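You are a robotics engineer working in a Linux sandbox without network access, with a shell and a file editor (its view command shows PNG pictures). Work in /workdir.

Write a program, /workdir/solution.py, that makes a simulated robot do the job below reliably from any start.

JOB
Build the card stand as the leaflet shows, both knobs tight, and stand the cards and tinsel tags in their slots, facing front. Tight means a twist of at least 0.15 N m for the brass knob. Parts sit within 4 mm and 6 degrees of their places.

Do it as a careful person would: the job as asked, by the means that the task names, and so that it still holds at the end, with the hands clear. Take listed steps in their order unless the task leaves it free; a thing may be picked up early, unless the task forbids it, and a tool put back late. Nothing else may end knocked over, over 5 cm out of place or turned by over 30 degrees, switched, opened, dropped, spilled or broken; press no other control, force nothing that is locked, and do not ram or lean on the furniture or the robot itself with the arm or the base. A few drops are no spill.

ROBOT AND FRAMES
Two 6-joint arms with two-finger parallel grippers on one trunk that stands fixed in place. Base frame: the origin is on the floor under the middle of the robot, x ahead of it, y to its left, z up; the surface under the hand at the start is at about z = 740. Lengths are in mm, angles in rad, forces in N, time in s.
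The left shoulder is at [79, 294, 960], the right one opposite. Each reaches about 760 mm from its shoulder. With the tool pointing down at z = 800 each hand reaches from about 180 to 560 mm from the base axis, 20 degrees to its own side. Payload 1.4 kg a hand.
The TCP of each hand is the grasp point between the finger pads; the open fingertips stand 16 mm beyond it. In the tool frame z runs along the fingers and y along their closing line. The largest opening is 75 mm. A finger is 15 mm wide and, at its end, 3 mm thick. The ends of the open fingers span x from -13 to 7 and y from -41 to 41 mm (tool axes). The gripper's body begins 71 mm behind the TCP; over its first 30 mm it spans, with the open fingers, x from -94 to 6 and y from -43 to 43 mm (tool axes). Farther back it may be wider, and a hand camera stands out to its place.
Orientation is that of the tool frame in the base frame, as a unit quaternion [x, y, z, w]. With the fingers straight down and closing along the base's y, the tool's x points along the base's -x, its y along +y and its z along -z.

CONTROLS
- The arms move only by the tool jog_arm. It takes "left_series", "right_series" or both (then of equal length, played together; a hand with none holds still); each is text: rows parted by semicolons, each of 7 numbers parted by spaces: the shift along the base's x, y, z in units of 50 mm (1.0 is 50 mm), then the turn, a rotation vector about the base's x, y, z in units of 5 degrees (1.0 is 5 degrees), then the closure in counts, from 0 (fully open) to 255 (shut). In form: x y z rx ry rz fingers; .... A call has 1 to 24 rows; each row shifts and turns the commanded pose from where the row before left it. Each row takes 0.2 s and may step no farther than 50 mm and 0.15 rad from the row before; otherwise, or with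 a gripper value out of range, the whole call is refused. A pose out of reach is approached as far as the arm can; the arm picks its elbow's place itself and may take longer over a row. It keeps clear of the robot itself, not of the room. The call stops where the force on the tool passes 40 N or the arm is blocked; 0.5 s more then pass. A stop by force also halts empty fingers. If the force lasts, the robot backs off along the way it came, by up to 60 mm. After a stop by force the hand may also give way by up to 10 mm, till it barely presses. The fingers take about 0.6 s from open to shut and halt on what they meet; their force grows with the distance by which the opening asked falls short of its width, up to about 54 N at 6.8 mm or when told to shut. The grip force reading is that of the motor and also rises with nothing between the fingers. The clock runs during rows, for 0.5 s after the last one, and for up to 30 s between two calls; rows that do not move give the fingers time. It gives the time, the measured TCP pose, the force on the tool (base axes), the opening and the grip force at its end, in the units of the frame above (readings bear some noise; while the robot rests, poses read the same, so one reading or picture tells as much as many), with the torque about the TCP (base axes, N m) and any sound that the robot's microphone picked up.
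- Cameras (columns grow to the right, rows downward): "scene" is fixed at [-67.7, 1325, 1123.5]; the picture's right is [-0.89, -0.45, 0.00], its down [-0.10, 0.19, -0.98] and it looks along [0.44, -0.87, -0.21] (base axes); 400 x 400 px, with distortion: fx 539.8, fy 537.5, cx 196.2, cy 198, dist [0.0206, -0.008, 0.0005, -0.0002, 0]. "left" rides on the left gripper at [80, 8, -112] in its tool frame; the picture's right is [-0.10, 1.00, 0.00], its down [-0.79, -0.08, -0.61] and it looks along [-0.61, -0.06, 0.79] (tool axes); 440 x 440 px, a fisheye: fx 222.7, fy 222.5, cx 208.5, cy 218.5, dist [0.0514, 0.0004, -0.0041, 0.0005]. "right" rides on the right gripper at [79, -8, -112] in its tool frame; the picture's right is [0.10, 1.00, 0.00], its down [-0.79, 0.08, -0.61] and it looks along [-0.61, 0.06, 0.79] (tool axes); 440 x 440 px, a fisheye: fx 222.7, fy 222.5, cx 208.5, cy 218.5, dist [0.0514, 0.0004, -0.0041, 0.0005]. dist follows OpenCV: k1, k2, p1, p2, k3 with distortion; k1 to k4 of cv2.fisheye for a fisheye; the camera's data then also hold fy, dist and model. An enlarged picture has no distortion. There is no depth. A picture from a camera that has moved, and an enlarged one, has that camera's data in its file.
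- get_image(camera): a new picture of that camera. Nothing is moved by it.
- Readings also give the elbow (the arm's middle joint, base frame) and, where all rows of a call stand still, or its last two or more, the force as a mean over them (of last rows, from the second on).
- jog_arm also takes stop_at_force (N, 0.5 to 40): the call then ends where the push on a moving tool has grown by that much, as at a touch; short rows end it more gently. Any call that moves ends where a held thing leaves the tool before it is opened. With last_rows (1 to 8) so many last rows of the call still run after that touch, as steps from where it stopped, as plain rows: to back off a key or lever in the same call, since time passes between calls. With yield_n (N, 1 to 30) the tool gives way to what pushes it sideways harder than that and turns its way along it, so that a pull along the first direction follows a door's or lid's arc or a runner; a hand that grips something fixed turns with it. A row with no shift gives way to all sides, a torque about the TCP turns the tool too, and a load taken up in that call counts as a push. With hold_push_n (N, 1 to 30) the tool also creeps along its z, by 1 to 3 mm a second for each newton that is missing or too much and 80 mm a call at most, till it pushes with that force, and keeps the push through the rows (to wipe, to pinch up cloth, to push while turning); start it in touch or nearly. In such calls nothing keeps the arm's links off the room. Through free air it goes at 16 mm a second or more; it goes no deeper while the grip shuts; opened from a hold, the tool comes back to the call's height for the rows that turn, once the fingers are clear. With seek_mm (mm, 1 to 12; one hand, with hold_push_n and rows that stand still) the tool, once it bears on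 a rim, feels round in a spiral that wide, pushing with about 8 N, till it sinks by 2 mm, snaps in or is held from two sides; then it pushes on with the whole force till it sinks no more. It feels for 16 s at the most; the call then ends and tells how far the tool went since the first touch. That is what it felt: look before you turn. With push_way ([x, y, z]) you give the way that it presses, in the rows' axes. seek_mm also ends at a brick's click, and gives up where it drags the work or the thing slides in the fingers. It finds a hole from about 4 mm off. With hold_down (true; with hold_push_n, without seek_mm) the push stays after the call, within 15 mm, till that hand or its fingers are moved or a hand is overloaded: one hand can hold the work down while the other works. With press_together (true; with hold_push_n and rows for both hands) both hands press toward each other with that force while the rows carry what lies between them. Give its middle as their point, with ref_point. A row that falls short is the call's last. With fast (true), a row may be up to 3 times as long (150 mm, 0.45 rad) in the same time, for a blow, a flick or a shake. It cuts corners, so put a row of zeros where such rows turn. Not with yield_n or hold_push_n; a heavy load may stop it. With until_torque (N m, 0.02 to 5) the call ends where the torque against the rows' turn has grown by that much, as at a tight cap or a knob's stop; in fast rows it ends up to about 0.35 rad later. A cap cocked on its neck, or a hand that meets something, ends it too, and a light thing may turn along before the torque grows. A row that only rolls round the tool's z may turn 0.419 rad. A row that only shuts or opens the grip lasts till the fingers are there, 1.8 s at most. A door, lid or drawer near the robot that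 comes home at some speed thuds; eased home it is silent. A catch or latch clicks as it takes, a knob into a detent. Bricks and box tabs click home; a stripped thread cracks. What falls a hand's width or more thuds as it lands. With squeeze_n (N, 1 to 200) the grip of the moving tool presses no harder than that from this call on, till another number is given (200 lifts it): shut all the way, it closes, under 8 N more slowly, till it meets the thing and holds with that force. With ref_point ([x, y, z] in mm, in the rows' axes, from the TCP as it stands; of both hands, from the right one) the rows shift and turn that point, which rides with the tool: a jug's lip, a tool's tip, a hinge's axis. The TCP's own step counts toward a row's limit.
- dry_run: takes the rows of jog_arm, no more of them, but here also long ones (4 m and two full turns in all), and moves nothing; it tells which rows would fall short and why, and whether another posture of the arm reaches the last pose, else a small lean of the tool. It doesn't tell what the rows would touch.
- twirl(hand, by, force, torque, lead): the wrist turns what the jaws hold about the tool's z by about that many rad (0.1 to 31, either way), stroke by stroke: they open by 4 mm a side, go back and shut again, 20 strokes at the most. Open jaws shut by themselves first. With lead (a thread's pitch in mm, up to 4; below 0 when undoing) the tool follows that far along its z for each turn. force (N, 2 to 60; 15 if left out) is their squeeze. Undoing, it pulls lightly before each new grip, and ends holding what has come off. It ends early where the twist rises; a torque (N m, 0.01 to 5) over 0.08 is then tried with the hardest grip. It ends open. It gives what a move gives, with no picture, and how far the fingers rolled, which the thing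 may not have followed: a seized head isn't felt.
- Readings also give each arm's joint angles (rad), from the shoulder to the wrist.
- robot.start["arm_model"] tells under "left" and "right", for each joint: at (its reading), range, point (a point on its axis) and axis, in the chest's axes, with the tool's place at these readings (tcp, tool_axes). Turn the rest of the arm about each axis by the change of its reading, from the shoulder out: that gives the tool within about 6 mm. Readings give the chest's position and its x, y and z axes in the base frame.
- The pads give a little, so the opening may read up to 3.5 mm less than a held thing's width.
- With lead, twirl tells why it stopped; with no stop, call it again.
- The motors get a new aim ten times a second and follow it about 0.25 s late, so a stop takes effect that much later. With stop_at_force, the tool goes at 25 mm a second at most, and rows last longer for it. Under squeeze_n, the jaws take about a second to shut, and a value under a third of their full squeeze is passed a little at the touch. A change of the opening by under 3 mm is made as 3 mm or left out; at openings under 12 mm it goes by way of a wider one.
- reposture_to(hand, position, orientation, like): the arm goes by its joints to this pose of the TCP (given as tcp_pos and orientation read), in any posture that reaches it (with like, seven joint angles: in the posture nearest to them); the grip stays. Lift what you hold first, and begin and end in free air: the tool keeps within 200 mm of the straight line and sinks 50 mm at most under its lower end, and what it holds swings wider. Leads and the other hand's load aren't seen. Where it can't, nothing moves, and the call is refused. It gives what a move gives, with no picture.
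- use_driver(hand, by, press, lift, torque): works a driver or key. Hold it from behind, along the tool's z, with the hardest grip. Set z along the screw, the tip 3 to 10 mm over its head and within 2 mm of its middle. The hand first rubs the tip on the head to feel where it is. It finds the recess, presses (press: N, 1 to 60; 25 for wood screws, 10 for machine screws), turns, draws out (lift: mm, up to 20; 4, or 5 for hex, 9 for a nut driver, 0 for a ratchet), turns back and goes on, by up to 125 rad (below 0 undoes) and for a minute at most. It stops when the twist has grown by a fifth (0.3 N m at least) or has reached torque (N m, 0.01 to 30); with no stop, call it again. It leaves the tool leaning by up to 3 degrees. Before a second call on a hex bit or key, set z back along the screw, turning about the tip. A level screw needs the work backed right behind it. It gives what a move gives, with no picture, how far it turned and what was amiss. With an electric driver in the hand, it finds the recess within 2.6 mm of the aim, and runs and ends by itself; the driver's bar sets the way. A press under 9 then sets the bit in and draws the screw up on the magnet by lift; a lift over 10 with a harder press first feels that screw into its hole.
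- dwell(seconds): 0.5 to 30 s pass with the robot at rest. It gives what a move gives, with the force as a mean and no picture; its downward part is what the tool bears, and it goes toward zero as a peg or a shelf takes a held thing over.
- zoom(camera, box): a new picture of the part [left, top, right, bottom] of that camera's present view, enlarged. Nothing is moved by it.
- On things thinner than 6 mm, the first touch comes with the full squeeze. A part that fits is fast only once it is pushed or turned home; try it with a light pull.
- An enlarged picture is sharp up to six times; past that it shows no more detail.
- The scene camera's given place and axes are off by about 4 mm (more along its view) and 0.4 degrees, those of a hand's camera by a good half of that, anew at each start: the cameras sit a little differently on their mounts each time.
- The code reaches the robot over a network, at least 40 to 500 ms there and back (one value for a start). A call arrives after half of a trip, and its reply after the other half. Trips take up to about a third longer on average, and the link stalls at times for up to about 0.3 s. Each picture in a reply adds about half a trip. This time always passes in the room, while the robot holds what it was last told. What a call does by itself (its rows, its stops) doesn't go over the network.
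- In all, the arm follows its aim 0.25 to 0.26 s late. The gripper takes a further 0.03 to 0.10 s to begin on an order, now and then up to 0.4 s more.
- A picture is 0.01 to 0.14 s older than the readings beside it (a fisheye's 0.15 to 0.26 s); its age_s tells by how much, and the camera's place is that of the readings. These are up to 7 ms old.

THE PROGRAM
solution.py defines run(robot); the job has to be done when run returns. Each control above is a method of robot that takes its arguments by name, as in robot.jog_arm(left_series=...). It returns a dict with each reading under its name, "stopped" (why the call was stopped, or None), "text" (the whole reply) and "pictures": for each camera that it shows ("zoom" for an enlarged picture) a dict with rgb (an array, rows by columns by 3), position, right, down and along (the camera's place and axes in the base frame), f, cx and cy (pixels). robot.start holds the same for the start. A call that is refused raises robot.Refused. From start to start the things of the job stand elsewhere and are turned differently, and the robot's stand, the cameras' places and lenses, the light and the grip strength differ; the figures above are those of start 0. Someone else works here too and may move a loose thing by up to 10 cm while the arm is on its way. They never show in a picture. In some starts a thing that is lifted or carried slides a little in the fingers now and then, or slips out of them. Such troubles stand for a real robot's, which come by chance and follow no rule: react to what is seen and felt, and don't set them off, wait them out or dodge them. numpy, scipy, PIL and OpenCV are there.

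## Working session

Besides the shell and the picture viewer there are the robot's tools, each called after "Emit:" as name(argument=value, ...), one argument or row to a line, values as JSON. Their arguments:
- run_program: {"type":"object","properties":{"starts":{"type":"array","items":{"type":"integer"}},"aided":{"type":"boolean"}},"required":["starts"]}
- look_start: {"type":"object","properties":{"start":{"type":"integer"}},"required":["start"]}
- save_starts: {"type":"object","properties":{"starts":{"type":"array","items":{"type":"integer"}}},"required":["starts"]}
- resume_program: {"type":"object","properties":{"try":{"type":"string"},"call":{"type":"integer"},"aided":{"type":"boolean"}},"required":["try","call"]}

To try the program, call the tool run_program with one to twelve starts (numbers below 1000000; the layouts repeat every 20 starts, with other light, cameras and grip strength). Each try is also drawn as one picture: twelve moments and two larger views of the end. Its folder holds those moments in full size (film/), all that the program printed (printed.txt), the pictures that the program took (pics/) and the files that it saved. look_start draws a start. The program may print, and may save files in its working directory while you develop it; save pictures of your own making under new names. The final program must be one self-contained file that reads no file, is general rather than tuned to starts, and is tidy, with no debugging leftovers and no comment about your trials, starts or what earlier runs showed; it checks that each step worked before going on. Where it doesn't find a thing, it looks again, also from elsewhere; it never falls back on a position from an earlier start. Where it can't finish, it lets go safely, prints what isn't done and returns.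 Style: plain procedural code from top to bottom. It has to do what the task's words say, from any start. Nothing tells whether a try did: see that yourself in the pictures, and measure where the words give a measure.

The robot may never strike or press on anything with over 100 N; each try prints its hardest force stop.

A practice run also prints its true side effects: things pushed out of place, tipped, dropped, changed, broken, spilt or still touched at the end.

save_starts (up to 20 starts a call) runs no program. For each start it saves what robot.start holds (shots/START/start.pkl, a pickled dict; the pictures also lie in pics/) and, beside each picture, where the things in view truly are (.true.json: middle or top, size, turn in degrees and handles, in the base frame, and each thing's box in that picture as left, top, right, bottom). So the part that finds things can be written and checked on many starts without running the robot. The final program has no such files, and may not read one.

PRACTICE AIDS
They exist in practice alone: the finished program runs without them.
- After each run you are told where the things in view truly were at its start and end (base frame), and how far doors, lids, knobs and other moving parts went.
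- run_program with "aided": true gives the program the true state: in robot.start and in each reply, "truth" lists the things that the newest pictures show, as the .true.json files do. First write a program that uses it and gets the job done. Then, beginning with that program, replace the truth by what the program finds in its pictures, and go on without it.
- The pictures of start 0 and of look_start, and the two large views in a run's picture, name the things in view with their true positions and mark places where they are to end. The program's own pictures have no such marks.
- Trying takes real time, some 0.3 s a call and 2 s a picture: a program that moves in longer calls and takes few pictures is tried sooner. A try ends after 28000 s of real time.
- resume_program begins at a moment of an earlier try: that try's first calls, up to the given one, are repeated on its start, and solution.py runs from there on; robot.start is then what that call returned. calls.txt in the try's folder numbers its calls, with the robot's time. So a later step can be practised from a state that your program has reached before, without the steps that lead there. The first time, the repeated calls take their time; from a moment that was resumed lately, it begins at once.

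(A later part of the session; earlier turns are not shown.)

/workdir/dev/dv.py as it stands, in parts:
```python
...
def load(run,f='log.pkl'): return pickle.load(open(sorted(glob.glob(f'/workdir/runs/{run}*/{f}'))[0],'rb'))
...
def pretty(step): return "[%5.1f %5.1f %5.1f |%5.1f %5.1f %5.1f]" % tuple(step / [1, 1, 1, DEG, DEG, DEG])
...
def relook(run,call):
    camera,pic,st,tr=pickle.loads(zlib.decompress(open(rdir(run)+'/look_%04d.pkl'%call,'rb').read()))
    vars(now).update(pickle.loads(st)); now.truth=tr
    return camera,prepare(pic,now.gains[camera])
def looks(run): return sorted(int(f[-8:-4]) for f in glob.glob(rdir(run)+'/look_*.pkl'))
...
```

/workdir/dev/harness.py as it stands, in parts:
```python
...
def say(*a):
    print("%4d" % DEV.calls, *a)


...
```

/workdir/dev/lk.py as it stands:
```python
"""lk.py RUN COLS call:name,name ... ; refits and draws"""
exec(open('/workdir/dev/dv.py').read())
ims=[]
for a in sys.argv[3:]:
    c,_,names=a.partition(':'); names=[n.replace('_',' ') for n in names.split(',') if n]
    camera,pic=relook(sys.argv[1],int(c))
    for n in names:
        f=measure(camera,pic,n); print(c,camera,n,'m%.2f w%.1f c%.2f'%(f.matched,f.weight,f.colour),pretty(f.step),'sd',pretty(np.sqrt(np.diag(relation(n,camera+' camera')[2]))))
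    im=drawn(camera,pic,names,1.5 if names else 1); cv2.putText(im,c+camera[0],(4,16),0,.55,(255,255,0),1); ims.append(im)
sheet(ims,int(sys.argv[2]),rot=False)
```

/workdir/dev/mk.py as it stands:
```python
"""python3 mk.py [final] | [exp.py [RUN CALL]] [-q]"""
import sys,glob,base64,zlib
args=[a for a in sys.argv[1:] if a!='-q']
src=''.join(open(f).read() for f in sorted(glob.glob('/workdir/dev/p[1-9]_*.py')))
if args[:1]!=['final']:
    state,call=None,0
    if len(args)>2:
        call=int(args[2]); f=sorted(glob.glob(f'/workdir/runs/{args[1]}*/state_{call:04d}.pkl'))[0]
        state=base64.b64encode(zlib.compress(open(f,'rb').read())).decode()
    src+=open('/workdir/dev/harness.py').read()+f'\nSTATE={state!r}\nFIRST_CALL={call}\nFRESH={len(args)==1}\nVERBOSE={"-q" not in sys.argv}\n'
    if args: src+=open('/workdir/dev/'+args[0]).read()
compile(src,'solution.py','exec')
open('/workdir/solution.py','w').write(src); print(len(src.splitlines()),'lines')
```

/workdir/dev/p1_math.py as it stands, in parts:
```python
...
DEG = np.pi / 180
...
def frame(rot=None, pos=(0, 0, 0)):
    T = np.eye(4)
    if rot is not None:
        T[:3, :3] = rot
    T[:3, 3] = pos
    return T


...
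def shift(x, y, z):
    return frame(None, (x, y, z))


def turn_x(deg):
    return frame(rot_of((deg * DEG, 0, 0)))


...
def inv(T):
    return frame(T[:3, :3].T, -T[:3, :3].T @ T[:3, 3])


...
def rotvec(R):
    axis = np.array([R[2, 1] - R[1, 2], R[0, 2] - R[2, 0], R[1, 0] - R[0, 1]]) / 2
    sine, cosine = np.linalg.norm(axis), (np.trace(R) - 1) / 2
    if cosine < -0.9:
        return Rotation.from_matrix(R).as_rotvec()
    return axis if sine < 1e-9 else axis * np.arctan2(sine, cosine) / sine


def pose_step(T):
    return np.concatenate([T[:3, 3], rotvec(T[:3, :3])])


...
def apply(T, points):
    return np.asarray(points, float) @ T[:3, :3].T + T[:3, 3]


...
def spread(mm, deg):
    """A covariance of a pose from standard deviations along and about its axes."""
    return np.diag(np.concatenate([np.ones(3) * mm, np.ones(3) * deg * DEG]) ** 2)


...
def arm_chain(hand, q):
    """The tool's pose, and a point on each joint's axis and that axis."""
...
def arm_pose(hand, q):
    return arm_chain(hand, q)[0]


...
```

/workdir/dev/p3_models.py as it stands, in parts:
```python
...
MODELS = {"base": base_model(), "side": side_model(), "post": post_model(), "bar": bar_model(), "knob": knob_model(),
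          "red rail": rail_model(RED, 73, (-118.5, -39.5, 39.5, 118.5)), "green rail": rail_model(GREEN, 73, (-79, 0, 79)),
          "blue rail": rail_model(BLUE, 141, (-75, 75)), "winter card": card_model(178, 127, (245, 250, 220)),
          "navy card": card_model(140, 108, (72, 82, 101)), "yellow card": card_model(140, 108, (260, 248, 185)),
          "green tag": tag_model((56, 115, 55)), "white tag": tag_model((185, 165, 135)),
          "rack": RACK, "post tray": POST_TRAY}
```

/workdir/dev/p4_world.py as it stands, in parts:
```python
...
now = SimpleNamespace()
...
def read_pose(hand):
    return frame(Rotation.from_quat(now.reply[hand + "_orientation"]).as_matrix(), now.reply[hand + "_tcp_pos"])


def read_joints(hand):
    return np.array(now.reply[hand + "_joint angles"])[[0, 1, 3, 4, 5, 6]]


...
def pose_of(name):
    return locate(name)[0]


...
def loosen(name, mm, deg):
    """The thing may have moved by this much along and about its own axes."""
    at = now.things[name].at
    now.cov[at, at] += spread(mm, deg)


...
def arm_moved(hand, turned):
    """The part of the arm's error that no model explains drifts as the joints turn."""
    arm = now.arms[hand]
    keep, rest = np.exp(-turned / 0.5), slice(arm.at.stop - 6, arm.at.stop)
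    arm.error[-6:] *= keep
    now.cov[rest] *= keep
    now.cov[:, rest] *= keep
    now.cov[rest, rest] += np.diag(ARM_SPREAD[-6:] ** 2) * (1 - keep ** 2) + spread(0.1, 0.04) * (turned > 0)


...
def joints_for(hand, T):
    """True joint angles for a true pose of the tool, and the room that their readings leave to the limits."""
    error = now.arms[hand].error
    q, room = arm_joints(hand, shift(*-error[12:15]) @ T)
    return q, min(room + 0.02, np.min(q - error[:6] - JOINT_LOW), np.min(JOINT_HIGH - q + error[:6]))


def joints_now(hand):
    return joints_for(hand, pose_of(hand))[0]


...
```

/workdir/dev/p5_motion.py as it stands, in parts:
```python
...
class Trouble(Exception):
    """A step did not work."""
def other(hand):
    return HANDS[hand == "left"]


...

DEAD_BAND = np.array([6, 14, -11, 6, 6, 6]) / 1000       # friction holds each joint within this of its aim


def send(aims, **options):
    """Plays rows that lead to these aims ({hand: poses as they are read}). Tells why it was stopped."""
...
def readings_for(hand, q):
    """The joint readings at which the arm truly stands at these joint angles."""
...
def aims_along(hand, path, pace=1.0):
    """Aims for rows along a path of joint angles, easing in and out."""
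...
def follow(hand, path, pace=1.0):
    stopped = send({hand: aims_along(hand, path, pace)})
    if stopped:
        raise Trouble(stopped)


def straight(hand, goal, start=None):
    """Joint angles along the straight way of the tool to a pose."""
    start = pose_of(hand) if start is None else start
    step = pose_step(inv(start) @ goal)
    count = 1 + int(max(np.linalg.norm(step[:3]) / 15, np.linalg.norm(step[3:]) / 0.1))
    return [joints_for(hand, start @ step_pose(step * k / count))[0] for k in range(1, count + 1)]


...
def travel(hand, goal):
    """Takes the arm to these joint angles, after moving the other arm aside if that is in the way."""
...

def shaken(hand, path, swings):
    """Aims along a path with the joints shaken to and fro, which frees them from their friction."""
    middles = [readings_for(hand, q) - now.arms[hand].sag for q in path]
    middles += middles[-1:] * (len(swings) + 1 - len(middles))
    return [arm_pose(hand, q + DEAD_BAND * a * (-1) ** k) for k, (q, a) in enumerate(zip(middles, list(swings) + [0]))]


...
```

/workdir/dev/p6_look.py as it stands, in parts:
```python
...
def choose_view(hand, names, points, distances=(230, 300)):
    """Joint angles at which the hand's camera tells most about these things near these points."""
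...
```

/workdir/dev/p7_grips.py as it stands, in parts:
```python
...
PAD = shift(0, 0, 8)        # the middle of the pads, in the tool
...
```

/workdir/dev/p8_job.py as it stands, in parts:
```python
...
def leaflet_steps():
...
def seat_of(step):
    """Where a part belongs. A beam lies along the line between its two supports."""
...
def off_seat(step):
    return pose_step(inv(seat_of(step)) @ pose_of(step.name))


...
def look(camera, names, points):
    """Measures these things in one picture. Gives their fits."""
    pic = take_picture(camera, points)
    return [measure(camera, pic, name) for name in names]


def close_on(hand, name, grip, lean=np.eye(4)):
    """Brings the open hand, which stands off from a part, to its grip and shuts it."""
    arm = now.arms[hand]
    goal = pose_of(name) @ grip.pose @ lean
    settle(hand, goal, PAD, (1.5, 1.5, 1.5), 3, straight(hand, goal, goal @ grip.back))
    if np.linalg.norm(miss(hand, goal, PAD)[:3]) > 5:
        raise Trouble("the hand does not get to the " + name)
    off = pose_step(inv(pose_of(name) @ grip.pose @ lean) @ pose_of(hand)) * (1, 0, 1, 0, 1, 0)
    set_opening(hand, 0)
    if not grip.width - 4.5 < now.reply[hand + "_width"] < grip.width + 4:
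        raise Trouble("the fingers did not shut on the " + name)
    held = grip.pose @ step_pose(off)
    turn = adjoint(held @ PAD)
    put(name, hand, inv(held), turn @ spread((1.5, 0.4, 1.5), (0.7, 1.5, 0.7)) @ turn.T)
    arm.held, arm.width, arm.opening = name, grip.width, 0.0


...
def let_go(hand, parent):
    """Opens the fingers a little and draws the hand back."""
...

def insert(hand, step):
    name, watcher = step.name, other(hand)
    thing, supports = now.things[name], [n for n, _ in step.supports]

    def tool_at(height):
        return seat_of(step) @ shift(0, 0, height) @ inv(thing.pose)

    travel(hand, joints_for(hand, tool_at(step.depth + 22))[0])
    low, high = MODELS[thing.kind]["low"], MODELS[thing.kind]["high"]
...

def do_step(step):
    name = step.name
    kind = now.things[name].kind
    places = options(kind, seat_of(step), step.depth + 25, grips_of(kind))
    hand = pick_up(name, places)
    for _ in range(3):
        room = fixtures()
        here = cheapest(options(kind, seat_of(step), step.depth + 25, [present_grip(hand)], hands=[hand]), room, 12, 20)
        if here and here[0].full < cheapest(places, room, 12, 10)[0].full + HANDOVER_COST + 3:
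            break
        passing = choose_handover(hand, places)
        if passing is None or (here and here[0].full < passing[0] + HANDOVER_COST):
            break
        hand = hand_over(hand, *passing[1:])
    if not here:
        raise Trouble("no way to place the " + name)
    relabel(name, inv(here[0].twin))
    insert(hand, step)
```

```bash
cd /workdir/dev; python3 - <<'EOF'
exec(open('dv.py').read())
L=load('014')
np.set_printoptions(precision=2,suppress=True)
q0=None
for c,name,kw,r in L:
    q=np.array(r['left_joint angles'])[[0,1,3,4,5,6]]
    if q0 is None: q0=q
    T=frame(Rotation.from_quat(r['left_orientation']).as_matrix(),r['left_tcp_pos'])
    print(c,((q-q0)*1000).round(1),'fk',(arm_pose('left',q)[:3,3]-arm_pose('left',q0)[:3,3]).round(1),'read-fk',pretty(np.r_[T[:3,3]-arm_pose('left',q)[:3,3],rotvec(T[:3,:3]@arm_pose('left',q)[:3,:3].T)*10]),r['left_elbow'],r['right_tcp_pos'])
print(L[-1][3]['text'])
EOF
```

```text
50 [0. 0. 0. 0. 0. 0.] fk [0. 0. 0.] read-fk [ -0.8   0.0  -0.2 |  0.6  -0.2  -0.0] [93.9, 287.9, 1223.9] [466.5, -145.7, 1126.5]
51 [ -8. -26.   3.   3.   2.   8.] fk [1.7 2.4 7.4] read-fk [ -0.6   0.1  -0.1 | -0.6  -0.3  -0.4] [87.9, 290.9, 1224.1] [466.6, -145.8, 1126.7]
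52 [-12. -30.   9.   2.   2.   5.] fk [0.6 4.4 6.9] read-fk [ -0.6  -0.7  -0.1 | -0.9   0.7  -1.0] [87.1, 291.1, 1224.2] [466.6, -145.8, 1127.0]
53 [-12. -31.   5.   3.   2.   7.] fk [1.8 3.9 8.4] read-fk [ -0.3  -0.3   0.2 |  0.1  -0.2  -0.8] [86.0, 290.9, 1224.0] [466.5, -145.7, 1127.0]
54 [  0. -14.  17.   2.  14.  21.] fk [-4.4  3.  -0.8] read-fk [ -0.3  -0.6   0.2 | -0.2  -0.1  -1.6] [91.1, 290.0, 1223.9] [466.5, -145.7, 1127.3]
55 [-1. -9. 24. -4.  9. 15.] fk [-6.4  3.4 -3.9] read-fk [ -0.1  -0.1   0.1 |  0.3  -0.4   0.6] [92.0, 289.0, 1224.0] [466.5, -145.8, 1127.5]
56 [  0. -10.  23.  -7.  10.  19.] fk [-5.4  2.7 -2.9] read-fk [ -0.1  -0.4   0.7 | -0.2  -1.1  -0.7] [91.1, 288.9, 1224.2] [466.5, -145.9, 1127.8]
57 [ -7. -28.   2.   7.   5.   7.] fk [1.5 2.7 7.9] read-fk [ -0.2  -0.8   0.1 | -0.9  -0.5  -1.2] [87.1, 291.0, 1224.0] [466.5, -146.0, 1128.1]
58 [ -7. -28.   2.   7.   5.   7.] fk [1.5 2.7 7.9] read-fk [ -0.4  -0.8   0.0 | -0.9  -0.5  -1.2] [87.1, 291.0, 1224.0] [466.6, -146.0, 1128.3]
59 [ -7. -28.   3.   7.   5.   7.] fk [1.1 2.8 7.6] read-fk [ -0.6  -1.0   0.1 |  0.0   0.5  -0.8] [87.1, 291.0, 1224.0] [466.7, -145.9, 1128.5]
60 [ -7. -23.   3.   2.   5.   7.] fk [1.6 2.7 6.6] read-fk [ -1.1  -0.6  -0.7 |  0.0   1.5  -0.8] [89.0, 290.0, 1224.0] [466.7, -145.9, 1128.6]
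61 [ -8. -17.   5.  -4.   3.   7.] fk [1.5 2.7 4.7] read-fk [ -0.6  -0.4  -0.0 |  0.5   0.2  -0.6] [90.0, 290.1, 1224.0] [466.7, -145.9, 1128.7]
62 [ -7. -17.   5.  -4.   3.   7.] fk [1.4 2.4 4.7] read-fk [ -0.7  -0.3  -0.2 |  0.5   0.2  -0.0] [90.0, 290.1, 1224.0] [466.7, -146.0, 1128.8]
63 [ -8. -10.   9. -16.   3.   7.] fk [1.8 2.6 2.6] read-fk [ -0.4   0.4   0.1 |  0.2  -0.3   0.5] [91.0, 290.0, 1224.0] [466.6, -145.9, 1128.9]
64 [ -8.  -7.  16. -26.   3.   7.] fk [0.9 2.9 0.7] read-fk [  0.2  -0.3  -0.0 |  0.2  -0.3   0.5] [93.1, 289.1, 1224.1] [466.7, -146.0, 1129.0]
65 [ -7.  -3.  19. -32.   5.   7.] fk [ 0.6  3.  -0.8] read-fk [ -0.7  -0.8   0.0 | -0.3   0.5  -0.8] [93.1, 289.1, 1224.1] [466.7, -146.2, 1129.0]
66 [-10.   2.  19. -40.   2.   8.] fk [ 1.8  3.2 -1.5] read-fk [ -0.4  -0.4   0.0 | -0.2   0.7  -0.1] [95.0, 289.0, 1223.0] [466.7, -146.2, 1129.3]
67 [-14.   4.  16. -39.  -2.   3.] fk [ 2.6  3.9 -1.4] read-fk [ -0.5  -0.3  -0.2 |  0.3  -0.3  -0.9] [95.0, 289.0, 1223.0] [466.7, -146.4, 1129.6]
68 [-10.   4.  16. -35.   3.   7.] fk [ 1.7  3.4 -1.8] read-fk [ -0.6  -0.6  -0.2 | -0.1   0.7  -0.7] [94.9, 288.1, 1223.0] [466.7, -146.4, 1129.9]
69 [ -7. -12.  12.  -2.   3.  10.] fk [-1.9  3.3  0.5] read-fk [ -0.5  -0.4  -0.1 | -0.2  -0.2   0.3] [90.9, 290.0, 1224.0] [466.7, -146.5, 1130.1]
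70 [ -7. -12.   7.   2.   7.  14.] fk [-0.8  3.5  1.6] read-fk [  0.1  -0.7   0.1 |  0.2  -0.2  -0.4] [90.9, 290.0, 1224.0] [466.6, -146.3, 1130.3]
71 [ -3. -16.  12.   0.   5.  12.] fk [-2.2  2.2  1.6] read-fk [ -0.2  -0.4  -0.2 |  0.6  -1.0  -0.1] [90.0, 290.0, 1224.0] [466.6, -146.2, 1130.5]
72 [ -7. -21.  12.   2.   5.  10.] fk [-1.7  3.6  3. ] read-fk [ -0.1  -0.5   0.2 | -0.1  -0.8  -0.5] [88.9, 290.1, 1224.1] [466.6, -146.3, 1130.7]
73 [ -8. -16.  12.  -5.   3.  10.] fk [-0.8  3.4  2.2] read-fk [ -0.8  -0.3  -0.4 |  0.0   1.0  -0.8] [90.2, 289.8, 1224.0] [466.5, -146.4, 1130.7]
74 [ -5. -16.  12.  -4.   3.  12.] fk [-1.3  2.3  2.1] read-fk [ -0.5  -0.1  -0.4 |  0.6   0.5   0.1] [90.2, 289.8, 1224.0] [466.5, -146.4, 1130.9]
time_s: 167.0
left_tcp_pos: [403.4, 212.2, 854.2]
left_orientation: [0.009, 0.926, -0.004, 0.376]
left_contact_force: [0.3, 0.0, -0.5]
left_wrist_torque: [-0.03, 0.01, 0.01]
left_width: 8.2
left_grip_force: 60.3
left_joint angles: [0.321, 0.045, 0.0, 2.48, -0.133, 1.778, 0.22]
left_elbow: [90.2, 289.8, 1224.0]
right_tcp_pos: [466.5, -146.4, 1130.9]
right_orientation: [0.55, 0.726, 0.399, 0.104]
right_contact_force: [0.6, 0.3, -0.3]
right_wrist_torque: [-0.01, -0.02, -0.02]
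right_width: 25.1
right_grip_force: 0.1
right_joint angles: [0.115, 0.037, 0.0, 1.545, 0.791, 1.166, 1.578]
right_elbow: [90.0, -297.1, 1224.0]
left joints allow a turn about the tool's z of: [2.269, -1.92]
chest position: [-0.0, -0.1, 960.0]
chest axes: [[1.0, 0.0, 0.0], [0.0, 1.0, 0.0], [0.0, 0.0, 1.0]]
```

View /workdir/runs/014_start5/film.png

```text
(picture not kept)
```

```bash
cd /workdir/dev; python3 - <<'EOF'
exec(open('dv.py').read())
L=load('013')
for c,name,kw,r in L:
    if name in('zoom','get_image'): print(c,name,list(r)); print(r['text']); break
for c in looks('013'):
    cam,pic=relook('013',c)
    M=inv(read_pose(cam))@pic['pose']; M2=inv(arm_pose(cam,read_joints(cam)))@pic['pose']
    if cam=='left': print(c,cam,pretty(pose_step(inv(now.things[cam+' camera'].pose)@M)*[1,1,1,10,10,10]),pretty(pose_step(inv(now.things[cam+' camera'].pose)@M2)*[1,1,1,10,10,10]),pic['position'],pic['along'])
EOF
```

```text
10 zoom ['stopped', 'text', '1.33 times; it has an f, cx and cy of its own', 'truth']
1.33 times; it has an f, cx and cy of its own
17 left [  0.3  -0.2   0.6 |  0.2   0.5  -0.3] [  0.9  -1.1  -1.2 |  0.4  -0.1  -0.8] [506. 237. 900.] [-0.02 -0.99  0.17]
21 left [ -0.1   0.7   2.8 | -1.1   0.5  -0.5] [  0.4  -0.6   0.4 | -1.0   0.7  -0.8] [506.2 236.2 900.1] [-0.02 -0.99  0.17]
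26 left [  0.1   0.6   2.6 | -1.1   0.7  -0.3] [  0.4  -0.4   0.7 | -1.0   0.3  -0.3] [506.5 235.7 900.1] [-0.02 -0.99  0.17]
33 left [  0.2   0.6   2.6 | -1.7  -0.2   0.4] [  0.3  -0.1   0.6 | -1.5   0.3   0.0] [506.9 235.2 900. ] [-0.02 -0.99  0.17]
44 left [  0.1   1.2   2.6 | -3.0   0.4   0.2] [  0.4   1.2   2.0 | -2.6   1.1   0.6] [ 459.3  115.  1092.6] [ 0.07 -1.   -0.  ]
52 left [ -0.2   0.4   2.0 | -1.3   0.2   0.2] [ -0.5   0.8   1.7 | -1.0   1.2  -0.6] [269.9 221.3 865.3] [ 0.98 -0.09 -0.15]
56 left [ -0.9  -0.1   3.1 | -0.5   0.3   0.3] [ -1.3  -0.3   2.5 | -0.6  -0.3  -0.2] [273.7 223.8 850.6] [ 0.99 -0.07 -0.12]
61 left [ -1.1  -0.2   3.6 | -1.0   0.6   0.3] [ -1.4   0.1   3.0 | -0.9  -0.7   0.3] [273.1 222.5 850.9] [ 0.99 -0.07 -0.12]
71 left [ -0.9  -0.2   3.4 | -0.7  -0.3  -0.3] [ -0.8  -0.7   2.7 | -0.2   0.7   0.3] [272.7 222.7 849.9] [ 0.99 -0.07 -0.12]
81 left [ -0.8  -0.6   3.2 | -2.0   0.2  -0.5] [ -1.2  -0.3   3.2 | -1.5   0.3   0.2] [243.2 217.4 878. ] [ 1.   -0.08 -0.04]
```

```bash
cd /workdir/dev; python3 - <<'EOF'
exec(open('dv.py').read())
np.set_printoptions(precision=4)
M0={}
for c in looks('013'):
    cam,pic=relook('013',c)
    M=inv(read_pose(cam))@pic['pose']; M2=inv(arm_pose(cam,read_joints(cam)))@pic['pose']
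    M0.setdefault(cam,M)
    print(c,cam[0],pretty(pose_step(M@inv(M0[cam]))*[1,1,1,10,10,10]),pretty(pose_step(M2@inv(M0[cam]))*[1,1,1,10,10,10]),pic['position'],pic['along'])
EOF
```

```text
10 r [  0.0  -0.0  -0.0 |  0.0   0.0   0.0] [  0.5  -0.1  -0.3 | -0.0   0.9   0.0] [ 312.8 -169.5  958.3] [ 0.0201 -0.7789 -0.6269]
16 r [  1.2  -0.3  -0.9 | -0.1  -0.2   0.2] [  1.8   0.1  -1.0 |  0.5   0.2   0.1] [302.6 -32.9 933.8] [ 0.788   0.0455 -0.6139]
17 l [  0.0   0.0  -0.0 |  0.0   0.0   0.0] [  1.8   0.6  -0.9 |  0.8   0.2  -0.0] [506. 237. 900.] [-0.0196 -0.9858  0.167 ]
20 r [  1.1  -0.1  -0.9 |  1.2   0.0   0.3] [  1.4   0.3  -1.1 | -0.0  -0.5   0.7] [310.1 -26.3 918.4] [ 0.781   0.058  -0.6218]
21 l [ -0.2  -0.1   0.2 |  0.6  -0.1  -0.5] [  2.2   0.7  -0.9 |  0.6  -0.1  -0.9] [506.2 236.2 900.1] [-0.0207 -0.9856  0.1678]
25 r [  1.4   0.0  -0.7 |  1.2  -0.8   0.5] [  1.9   0.4  -1.0 |  0.5   0.2   0.4] [310.7 -25.7 919.5] [ 0.781   0.0536 -0.6223]
26 l [ -0.1  -0.0   0.2 |  0.5   0.0  -0.3] [  1.8   0.4  -0.8 |  0.8   0.2  -0.0] [506.5 235.7 900.1] [-0.022  -0.9855  0.1683]
33 l [ -0.2  -0.1   0.2 |  0.9  -0.2   0.8] [  1.6   0.3  -0.9 |  0.7  -0.1   0.2] [506.9 235.2 900. ] [-0.0237 -0.9854  0.1688]
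34 r [  1.0  -0.0  -0.8 |  1.0   1.2  -0.0] [  1.2  -0.2  -0.9 |  0.8   0.3   0.8] [296.9 -27.8 965.9] [ 0.7722  0.0505 -0.6333]
36 r [ -0.1   0.0  -1.0 |  0.1   0.7   1.2] [ -0.3  -0.6  -0.8 |  0.2   0.6   0.7] [ 229.8 -367.6 1021.4] [ 0.0451 -0.1451 -0.9884]
43 r [ -0.1  -0.2  -1.6 | -0.8  -0.9  -0.5] [ -0.8   0.1  -1.9 | -0.6  -0.7  -0.2] [ 406.   -94.  1171.8] [ 0.732  -0.1598 -0.6623]
44 l [ -0.8  -0.0  -0.2 |  0.8  -1.3   0.2] [ -0.4   0.5  -0.7 | -0.0  -1.0   0.1] [ 459.3  115.  1092.6] [ 0.0698 -0.9975 -0.001 ]
52 l [  0.3  -0.5  -0.6 |  0.6  -0.3   0.5] [  0.3  -0.5  -1.1 |  0.3  -0.1  -0.8] [269.9 221.3 865.3] [ 0.9841 -0.0915 -0.1522]
53 r [  1.2   1.2  -1.2 |  0.5   0.4  -0.2] [  3.3   0.0  -1.6 |  0.9   1.6   1.1] [374.  -69.6 923.9] [-0.083   0.9857  0.1467]
56 l [  0.4  -0.5  -0.8 |  0.3   0.0   0.2] [  0.9  -1.0  -1.1 |  1.1   0.0   0.1] [273.7 223.8 850.6] [ 0.9895 -0.0717 -0.1249]
57 r [  1.4   0.7  -0.9 |  0.3   0.1  -0.4] [  3.2  -0.6  -1.8 |  1.3   1.3   1.0] [373.6 -69.4 923.4] [-0.0841  0.9857  0.1461]
61 l [  0.1  -0.6  -0.5 | -0.0  -0.3   0.0] [  0.3  -1.2  -1.1 |  1.0  -0.1   0.8] [273.1 222.5 850.9] [ 0.9905 -0.0653 -0.1212]
62 r [  1.5   0.7  -1.2 |  1.1   0.3  -0.0] [  2.6  -0.3  -1.8 |  1.0   1.0   0.2] [373.3 -69.3 922.8] [-0.0851  0.9858  0.1452]
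71 l [  0.3  -0.6  -0.7 |  0.8   0.3   0.1] [  1.3  -0.2  -0.9 | -0.4   0.6  -0.0] [272.7 222.7 849.9] [ 0.9904 -0.069  -0.1197]
72 r [  1.6   0.9  -1.3 |  1.0  -0.1  -0.5] [  2.5  -0.1  -1.9 |  0.8   0.6  -0.8] [372.5 -69.4 921.6] [-0.0868  0.9858  0.1438]
80 r [  1.5   0.9  -1.3 |  0.9   0.8  -0.4] [  1.7   0.2  -2.1 |  0.4   0.2  -0.0] [372.3 -69.3 921.1] [-0.0874  0.9858  0.1435]
81 l [  0.3  -0.3  -0.7 |  0.7  -0.9  -0.4] [  0.3  -0.7  -0.9 |  0.2  -0.5   0.0] [243.2 217.4 878. ] [ 0.9963 -0.076  -0.0383]
```

```bash
cd /workdir/dev; python3 - <<'EOF'
s=open('p4_world.py').read()
s=s.replace("spread(0.1, 0.04) * (turned > 0)","spread(0.25, 0.05) * (turned > 0)")
open('p4_world.py','w').write(s)
s=open('p5_motion.py').read()
s=s.replace('''DEAD_BAND = np.array([6, 14, -11, 6, 6, 6]) / 1000       # friction holds each joint within this of its aim
''','''DEAD_BAND = np.array([6, 12, 10, 8, 6, 6]) / 1000       # friction holds each joint within this of its aim
STIFFNESS = np.array([80, 80, 80, 5, 5, 5]) * 1000.0    # N mm a rad
UP = np.array([0, 0, 1.0])
''')
a=s.index('def shaken'); 
s=s[:a]+'''def point_jacobian(hand, q, point):
    """The shift of a point that rides on the tool for a turn of each joint."""
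    _, points, axes = arm_chain(hand, q)
    return np.cross(axes, point - points).T


def wrist_step(hand, q, point, way):
    """A step of the joints, mostly of the soft wrist, that shifts a point which rides on the tool this way."""
    J = point_jacobian(hand, q, point)
    return (J / STIFFNESS).T @ np.linalg.solve(J / STIFFNESS @ J.T, way)


def aim_at(hand, q, extra=0.0):
    return arm_pose(hand, readings_for(hand, q) - now.arms[hand].sag + extra)


def play(hand, aims, **options):
    stopped = send({hand: aims}, **options)
    if stopped:
        raise Trouble(stopped)


def miss(hand, goal, point):
    """The step from a pose that rides on the tool to where it is with the tool at its goal."""
    return pose_step(inv(pose_of(hand) @ point) @ goal @ point)


def settle(hand, goal, point, way, within=(1.0, 1.0, 1.5), tries=3, lead_in=()):
    """Brings a pose that rides on the tool to rest where it is with the tool at its goal, ready to go on this way.
    The big joints arrive going that way, which takes up their friction; the wrist is shaken free of its own."""
    arm, q = now.arms[hand], joints_for(hand, goal)[0]
    behind = np.where(joints_for(hand, shift(*way) @ goal)[0] - q > -3e-4, -1, 1) * DEAD_BAND * (1, 1, 1, 0, 0, 0)
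    for attempt in range(tries):
        far = np.linalg.norm(miss(hand, goal, point)[:3]) > 10
        aims = aims_along(hand, list(lead_in) + [q + 2.5 * behind], 0.5)[:-1] if far else [aim_at(hand, q, 2.5 * behind)]
        for back, shake in zip((2.5, 1.8, 1.2, 0.7, 0.3, 0, 0), (1.8, -1.6, 1.4, -1.1, 0.9, -0.6, 0)):
            aims.append(aim_at(hand, q, back * behind + shake * DEAD_BAND * (0, 0, 0, 1, 1, 1)))
        play(hand, aims)
        lead_in, off = (), miss(hand, goal, point)
        arm.sag = np.clip(arm.sag + np.clip(joints_now(hand) - q, -0.04, 0.04) * (0.6 if attempt else 0.9), -0.12, 0.12)
        say("     settle", pretty(off), arm.sag * 1000)
        if np.all(np.abs(off[:3]) < within) and np.linalg.norm(off[3:]) < 0.8 * DEG:
            return True
    return False
'''
s=s.replace('''    stopped = send({hand: aims_along(hand, path, pace)})
    if stopped:
        raise Trouble(stopped)''','''    play(hand, aims_along(hand, path, pace))''')
open('p5_motion.py','w').write(s)
s=open('p8_job.py').read()
s=s.replace("settle(hand, goal, PAD, (1.5, 1.5, 1.5), 3, straight","settle(hand, goal, PAD, goal[:3, 2], (2, 2, 2), 3, straight")
a=s.index('def insert'); b=s.index('def do_step')
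s=s[:a]+'''def glide(hand, step, pivot, poses, sweep, period=6):
    """Leads a pose that rides on the held part through these poses over its seat, while the wrist sweeps it
    to and fro (mm across and along)."""
    seat, tool, aims = seat_of(step), inv(now.things[now.arms[hand].held].pose @ pivot), []
    for k, pose in enumerate(poses):
        q, phase = joints_for(hand, seat @ pose @ tool)[0], 2 * np.pi * (k + 1) / period
        way = np.array([np.sin(phase), np.cos(phase), 0]) * (*sweep, 0) * min(1, (len(poses) - 1 - k) / 3)
        aims.append(aim_at(hand, q, wrist_step(hand, q, (seat @ pose)[:3, 3], seat[:3, :3] @ way)))
    play(hand, aims)
    off = pose_step(inv(seat) @ pose_of(step.name) @ pivot)
    say("     glide ", pretty(off), now.reply[hand + "_contact_force"])
    return off


def ramp(start, end, count):
    """Poses from one (y, z, tilt) to another."""
    return [shift(0, y, z) @ turn_x(tilt) for y, z, tilt in np.linspace(start, end, count + 1)[1:]]


def slot_in(hand, step, recheck, sweep=5, period=6, bias=0):
    """Dips one corner of a flat part into its slot, slides it to the slot's end, and rights the part."""
    thing, half, rim = now.things[step.name], MODELS[now.things[step.name].kind]["high"][1], step.depth
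    end = np.sign(apply(inv(seat_of(step)), arm_chain(hand, joints_now(hand))[1][4])[1])
    corner, tilt, inset = shift(0, end * half, 0), -end * np.degrees(4.5 / half), end * (half - 5)
    hover = ramp((0, 0, 0), (inset, rim + 4, tilt), 1)[0]
    settle(hand, seat_of(step) @ hover @ inv(thing.pose @ corner), thing.pose @ corner, -UP, (4, 4, 3), 2)
    recheck()
    settle(hand, seat_of(step) @ hover @ inv(thing.pose @ corner), thing.pose @ corner, -UP, (1.2, 2, 1.5), 3)
    off = glide(hand, step, corner, [shift(bias, 0, 0) @ T for T in ramp((inset, rim + 3, tilt), (inset, rim - 7, tilt), 21)], (sweep, 1), period)
    if off[2] > rim - 2.5:
        return False
    wall = end * (half + 4)
    poses = ramp((inset, rim - 7, tilt), (wall, rim - 6, tilt), 4) + ramp((wall, rim - 6, tilt), (wall, rim - 7, 0), 10)
    glide(hand, step, corner, poses + ramp((wall, rim - 7, 0), (end * half, -3, 0), 8), (2.5, 1), 4)
    return off_seat(step)[2] < rim - 5


def insert(hand, step):
    name, watcher = step.name, other(hand)
    thing, supports = now.things[name], [n for n, _ in step.supports]
    above = seat_of(step) @ shift(0, 0, step.depth + 22) @ inv(thing.pose)
    travel(hand, joints_for(hand, above)[0])
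    low, high = MODELS[thing.kind]["low"], MODELS[thing.kind]["high"]
    points = apply(seat_of(step), list(product((-15, 15), (low[1] - 5, high[1] + 5), (0, step.depth + 25 + min(high[2], 100)))))
    view = choose_view(watcher, [name] + supports, points)
    if view is not None and np.abs(view - joints_now(watcher)).max() > 0.01:
        travel(watcher, view)

    def recheck():
        for camera in (hand, watcher):
            look(camera, supports + [name], points)

    recheck()
    for attempt in range(3):
        if slot_in(hand, step, recheck):
            break
        follow(hand, straight(hand, above), 0.3)
    loosen(name, 1, 1)
    let_go(hand, supports[0] if len(supports) == 1 else "base")
    recheck()
    say("   placed", pretty(off_seat(step)))


'''+s[b:]
open('p8_job.py','w').write(s)
EOF
cat > x4.py <<'EOF'
_slot_in=slot_in
def slot_in(hand,step,recheck):
    thing=now.things[step.name]
    for k,(sw,per,bias) in enumerate([(5,6,0),(5,6,2),(5,6,-2),(5,4,2),(5,4,-2),(7,6,3.5),(7,6,-3.5)]):
        ok=_slot_in(hand,step,recheck if k==0 else lambda:0,sw,per,bias); say('TRY',sw,per,bias,ok)
        follow(hand,straight(hand,seat_of(step)@shift(0,0,step.depth+12)@inv(thing.pose)),0.2)
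    return _slot_in(hand,step,recheck)
def experiment():
    steps=leaflet_steps()
    for k in (1,0): do_step(steps[k])
EOF
python3 mk.py x4.py 012 8 -q
```

```text
1670 lines
```

Emit:
resume_program(
  try="runs/012_start5",
  call=8,
)

```text
start 5: the program ran to its end; ended at 421 s after 135 calls; force stops 0; side effects: none; picture: runs/015_start5/film.png
truly, at the start (base frame, mm): stand base middle [424.0, 97.0, 768.0], turned -89.0 degrees; stepped side middle [232.0, -286.0, 804.0], turned -91.0 degrees; stepped side middle [312.0, -288.0, 804.0], turned -91.0 degrees; red rail middle [364.0, 405.0, 770.0], turned 2.0 degrees; green rail middle [360.0, 509.0, 770.0], turned 2.0 degrees; blue rail middle [366.0, 353.0, 770.0], turned 2.0 degrees; post middle [233.0, 131.0, 753.0], turned 84.0 degrees; post middle [277.0, 126.0, 753.0], turned 84.0 degrees; top bar middle [362.0, 457.0, 767.0], turned 2.0 degrees; tinsel tag middle [254.0, -164.0, 795.0], turned -91.0 degrees; tinsel tag middle [297.0, -164.0, 795.0], turned -91.0 degrees; tinsel tag middle [383.0, -166.0, 795.0], turned -91.0 degrees; tinsel tag middle [469.0, -167.0, 795.0], turned -91.0 degrees; tinsel tag middle [211.0, -163.0, 795.0], turned -91.0 degrees; tinsel tag middle [340.0, -165.0, 795.0], turned -91.0 degrees; tinsel tag middle [426.0, -166.0, 795.0], turned -91.0 degrees
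truly, at the end (base frame, mm): stand base middle [424.0, 97.0, 768.0], turned -89.0 degrees; stepped side middle [408.0, 215.0, 813.0], turned 1.0 degrees; stepped side middle [408.0, -21.0, 813.0], turned 2.0 degrees; red rail middle [364.0, 405.0, 770.0], turned 2.0 degrees; green rail middle [360.0, 509.0, 770.0], turned 2.0 degrees; blue rail middle [366.0, 353.0, 770.0], turned 2.0 degrees; post middle [233.0, 131.0, 753.0], turned 84.0 degrees; post middle [277.0, 126.0, 753.0], turned 84.0 degrees; top bar middle [362.0, 457.0, 767.0], turned 2.0 degrees; tinsel tag middle [254.0, -164.0, 795.0], turned -91.0 degrees; tinsel tag middle [383.0, -166.0, 795.0], turned -91.0 degrees; tinsel tag middle [469.0, -167.0, 795.0], turned -91.0 degrees; tinsel tag middle [211.0, -163.0, 795.0], turned -91.0 degrees; tinsel tag middle [426.0, -166.0, 795.0], turned -91.0 degrees; layered card middle [405.0, -289.0, 800.0], turned -91.0 degrees; layered card middle [463.0, -290.0, 800.0], turned -91.0 degrees
 [  0.2  -0.3  -0.2 | -0.1   0.1   0.4] [-6.5 -9.1 -3.8 12.4 -6.7 -3.8]
 110      glide  [  0.6  55.2   7.2 | -4.1   0.0  -0.0] [-1.1, -0.2, 1.2]
 111      glide  [ -0.6  51.0   2.8 | -2.2  -0.5   0.2] [-2.4, -0.5, 5.9]
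 111 TRY 5 4 2 True
 113      settle [  0.0   0.6  -0.0 |  0.1   0.0  -0.1] [-5.9 -8.3 -4.2 10.6 -4.1 -2.9]
 114      settle [  1.1   2.0  -0.4 |  0.1  -0.1   0.2] [ -5.6  -5.  -10.1  10.6  -6.3  -4.4]
 115      settle [ -1.4  -1.5   0.8 |  0.0   0.2  -0.0] [-6.  -5.8 -5.5  6.9 -4.8 -5.6]
 116      settle [  0.2   1.1  -0.9 |  0.1  -0.1  -0.2] [-6.7 -7.  -7.1  8.4 -4.5 -4.2]
 117      glide  [ -0.8  56.8   6.1 | -3.7  -0.3  -0.0] [-0.4, -0.3, 1.5]
 118      glide  [ -0.6  52.9   3.1 | -2.1  -0.3   0.2] [-4.9, 2.1, 6.5]
 118 TRY 5 4 -2 True
 120      settle [  0.1  -0.1   1.7 | -0.1   0.2  -0.2] [-5.   1.4 -8.5  4.8 -0.4 -2.1]
 121      settle [ -0.1   1.6  -1.7 |  0.2  -0.1  -0.1] [ -7.2  -2.9 -12.1   9.6  -1.4  -2.7]
 122      settle [ -0.0   0.0   0.2 | -0.1   0.1   0.2] [ -7.4  -1.8 -13.1  10.   -3.1  -4.9]
 123      glide  [  1.1  56.0   7.0 | -4.4   0.3  -0.4] [-0.1, -1.0, 2.3]
 124      glide  [ -0.8  54.5   3.2 | -2.1  -0.4   0.1] [-3.5, 0.5, 5.3]
 124 TRY 7 6 3.5 True
 126      settle [ -1.4  -2.0   1.5 | -0.3   0.1  -0.0] [-9.9  0.4 -9.3  9.3 -5.2 -5.9]
 127      settle [  1.9   3.0  -2.6 |  0.6   0.0  -0.1] [ -3.8  -4.6 -14.   10.5   3.3  -3.4]
 128      settle [ -0.8  -2.6   1.4 | -0.3   0.0   0.1] [ -4.4  -4.3 -10.4  10.    1.2  -4. ]
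 129      settle [ -0.9  -1.1   1.0 | -0.2  -0.1   0.1] [-7.3 -3.3 -8.7  8.9 -2.9 -5.1]
 130      glide  [ -1.5  57.1   4.8 | -4.0  -0.7  -0.1] [-0.4, 0.9, -0.1]
 131      glide  [ -0.6  52.2   3.0 | -2.2  -0.3   0.1] [-4.0, 2.2, 5.5]
 131 TRY 7 6 -3.5 True
 133      settle [  0.3   0.8  -0.9 | -0.1  -0.0   0.0] [ -8.1  -4.2 -14.   16.1  -4.4  -5.3]
 134    l side 0      m0.37 w27.0 c0.57 [ -0.1  -0.0   0.0 | -0.0   0.1   0.0] BAD
 135    r side 0      m0.05 w38.0 c0.53 [ -0.0   0.1  -0.1 | -0.0  -0.0  -0.0] BAD
 136      settle [ -0.6  -0.4  -0.5 |  0.1   0.1  -0.2] [ -6.9  -8.  -11.   15.7   0.3  -4.4]
 137      glide  [ -0.4  57.9   5.3 | -3.7  -0.1  -0.2] [-0.4, 0.3, 1.6]
 138      glide  [ -0.2  53.2   3.1 | -2.1  -0.2   0.1] [-3.8, 0.4, 4.9]
 143    r base        m0.54 w36.8 c0.57 [  0.1  -0.1  -0.1 |  0.0   0.0   0.0] BAD
 143    r side 0      m0.16 w45.9 c0.51 [  0.0   0.1  -0.4 |  0.9  -0.0  -0.1] BAD
 143    placed [ -0.8  -7.0   5.4 | -1.5   0.6  -0.2]
 143 == end t=420 real=552 pics=20
```

```bash
cd /workdir/dev; grep -v settle ../runs/015*/printed.txt | head -70; python3 - <<'EOF'
exec(open('dv.py').read())
print(looks('015'))
EOF
python3 lk.py 015 3 134:base,side_0 135:base,side_0 143:base,side_0
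```

```text
   8 == do_step side 1 t=15 real=0 pics=0
  10   close_on right side 1 pad [ 0. -8. 56.] z [ 0.  -0.3 -1. ]
  14 == insert right side 1 t=31 real=17 pics=1
  23      glide  [ -0.3 -51.7   5.7 |  4.9   0.4   0.3] [-1.1, -1.2, 0.4]
  24      glide  [  1.0 -61.0   4.3 |  0.3  -0.4   0.3] [3.3, 1.1, 6.4]
  24 TRY 5 6 0 True
  30      glide  [  0.1 -50.4   4.8 |  4.8   0.3   0.2] [2.3, 2.7, 0.9]
  31      glide  [  0.7 -58.1   4.2 |  0.5   0.2   0.3] [1.2, 0.4, 4.6]
  31 TRY 5 6 2 True
  35      glide  [ -1.0 -53.6   6.0 |  4.4   0.0   0.1] [-1.1, 0.1, 0.7]
  36      glide  [  1.0 -60.3   4.2 |  0.2   0.1   0.3] [2.0, 1.6, 6.9]
  36 TRY 5 6 -2 True
  40      glide  [  0.5 -51.7   6.1 |  4.8   0.5   0.1] [-0.3, 0.1, -0.5]
  41      glide  [  0.1 -58.6   4.3 |  0.4   0.2   0.2] [1.8, 1.3, 6.9]
  41 TRY 5 4 2 True
  45      glide  [ -0.4 -51.8   4.5 |  5.0   0.1   0.3] [-2.8, -2.9, -1.5]
  46      glide  [  0.9 -58.4   4.1 |  0.7   0.3   0.3] [2.5, 1.8, 6.0]
  46 TRY 5 4 -2 True
  52      glide  [  5.4 -55.6  17.8 |  3.9  -0.3   0.1] [-1.9, -1.6, 4.1]
  52 TRY 7 6 3.5 False
  56      glide  [ -0.4 -53.6   7.8 |  4.5  -0.2   0.3] [0.2, -0.2, 0.6]
  57      glide  [  1.0 -59.5   4.6 |  0.2   0.3   0.4] [2.5, 1.5, 6.2]
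  57 TRY 7 6 -3.5 True
  61    l side 1      m0.06 w25.2 c0.72 [  0.0  -0.0  -0.1 |  0.1  -0.0   0.1] BAD
  65      glide  [ -0.5 -53.6   7.2 |  4.6   0.2   0.0] [-2.5, -1.8, -0.8]
  66      glide  [  0.8 -59.6   4.7 |  0.2   0.1   0.3] [1.4, 0.7, 6.0]
  70    r base        m0.54 w34.9 c0.85 [  0.5  -0.3   0.2 |  0.0  -0.1   0.0] BAD
  71    l side 1      m0.19 w37.3 c0.79 [ -0.3  -0.4  -0.3 | -0.2  -0.0   0.1] BAD
  71    placed [  0.8   0.4   5.0 |  0.9  -0.3   0.2]
  71 == do_step side 0 t=203 real=266 pics=9
  73   close_on right side 0 pad [  0. -46.  60.] z [ 0.   0.5 -0.9]
  76   hand_over right
  80   close_on left side 0 pad [ 0. -8. 56.] z [ 0.  -0.7 -0.7]
  85 == insert left side 0 t=240 real=310 pics=12
  95      glide  [  1.3  51.3  10.6 | -5.0  -0.5   0.0] [-2.0, 0.7, 3.5]
  96      glide  [ -0.5  56.4   1.1 | -1.3  -0.3   0.1] [-5.3, 1.3, 6.0]
  96 TRY 5 6 0 True
 100      glide  [  1.9  55.6  10.2 | -4.2  -0.2  -0.1] [-2.3, 1.1, 6.5]
 101      glide  [ -0.5  54.3   3.7 | -1.7  -0.2   0.2] [-4.1, 2.0, 6.0]
 101 TRY 5 6 2 True
 105      glide  [ -1.5  57.8   5.2 | -3.6  -0.4  -0.0] [0.5, 1.0, 0.8]
 106      glide  [ -0.7  53.5   3.3 | -1.7  -0.5   0.2] [-5.1, 1.5, 7.0]
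 106 TRY 5 6 -2 True
 110      glide  [  0.6  55.2   7.2 | -4.1   0.0  -0.0] [-1.1, -0.2, 1.2]
 111      glide  [ -0.6  51.0   2.8 | -2.2  -0.5   0.2] [-2.4, -0.5, 5.9]
 111 TRY 5 4 2 True
 117      glide  [ -0.8  56.8   6.1 | -3.7  -0.3  -0.0] [-0.4, -0.3, 1.5]
 118      glide  [ -0.6  52.9   3.1 | -2.1  -0.3   0.2] [-4.9, 2.1, 6.5]
 118 TRY 5 4 -2 True
 123      glide  [  1.1  56.0   7.0 | -4.4   0.3  -0.4] [-0.1, -1.0, 2.3]
 124      glide  [ -0.8  54.5   3.2 | -2.1  -0.4   0.1] [-3.5, 0.5, 5.3]
 124 TRY 7 6 3.5 True
 130      glide  [ -1.5  57.1   4.8 | -4.0  -0.7  -0.1] [-0.4, 0.9, -0.1]
 131      glide  [ -0.6  52.2   3.0 | -2.2  -0.3   0.1] [-4.0, 2.2, 5.5]
 131 TRY 7 6 -3.5 True
 134    l side 0      m0.37 w27.0 c0.57 [ -0.1  -0.0   0.0 | -0.0   0.1   0.0] BAD
 135    r side 0      m0.05 w38.0 c0.53 [ -0.0   0.1  -0.1 | -0.0  -0.0  -0.0] BAD
 137      glide  [ -0.4  57.9   5.3 | -3.7  -0.1  -0.2] [-0.4, 0.3, 1.6]
 138      glide  [ -0.2  53.2   3.1 | -2.1  -0.2   0.1] [-3.8, 0.4, 4.9]
 143    r base        m0.54 w36.8 c0.57 [  0.1  -0.1  -0.1 |  0.0   0.0   0.0] BAD
 143    r side 0      m0.16 w45.9 c0.51 [  0.0   0.1  -0.4 |  0.9  -0.0  -0.1] BAD
 143    placed [ -0.8  -7.0   5.4 | -1.5   0.6  -0.2]
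 143 == end t=420 real=552 pics=20
[10, 17, 18, 20, 21, 60, 61, 70, 71, 73, 79, 80, 88, 89, 92, 93, 134, 135, 142, 143]
134 left base m0.70 w50.1 c0.74 [ -0.1  -0.4  -0.2 |  0.0  -0.0  -0.0] sd [  0.6   0.3   0.5 |  0.1   0.2   0.2]
134 left side 0 m0.37 w27.0 c0.57 [ -0.1  -0.0   0.0 | -0.0   0.1   0.0] sd [  0.2   0.4   0.3 |  0.2   0.3   0.2]
135 right base m0.66 w48.3 c0.60 [ -0.0  -0.1  -0.2 |  0.0   0.1   0.0] sd [  0.3   0.4   0.4 |  0.2   0.1   0.1]
135 right side 0 m0.05 w38.0 c0.53 [ -0.0   0.1  -0.1 | -0.0  -0.0  -0.0] sd [  0.5   0.5   0.5 |  0.2   0.3   0.3]
143 right base m0.54 w36.8 c0.57 [  0.1  -0.1  -0.1 |  0.0   0.0   0.0] sd [  0.3   0.4   0.4 |  0.2   0.1   0.1]
143 right side 0 m0.16 w45.9 c0.51 [  0.0   0.1  -0.4 |  0.9  -0.0  -0.1] sd [  0.6   1.2   0.7 |  0.8   0.5   0.4]
```

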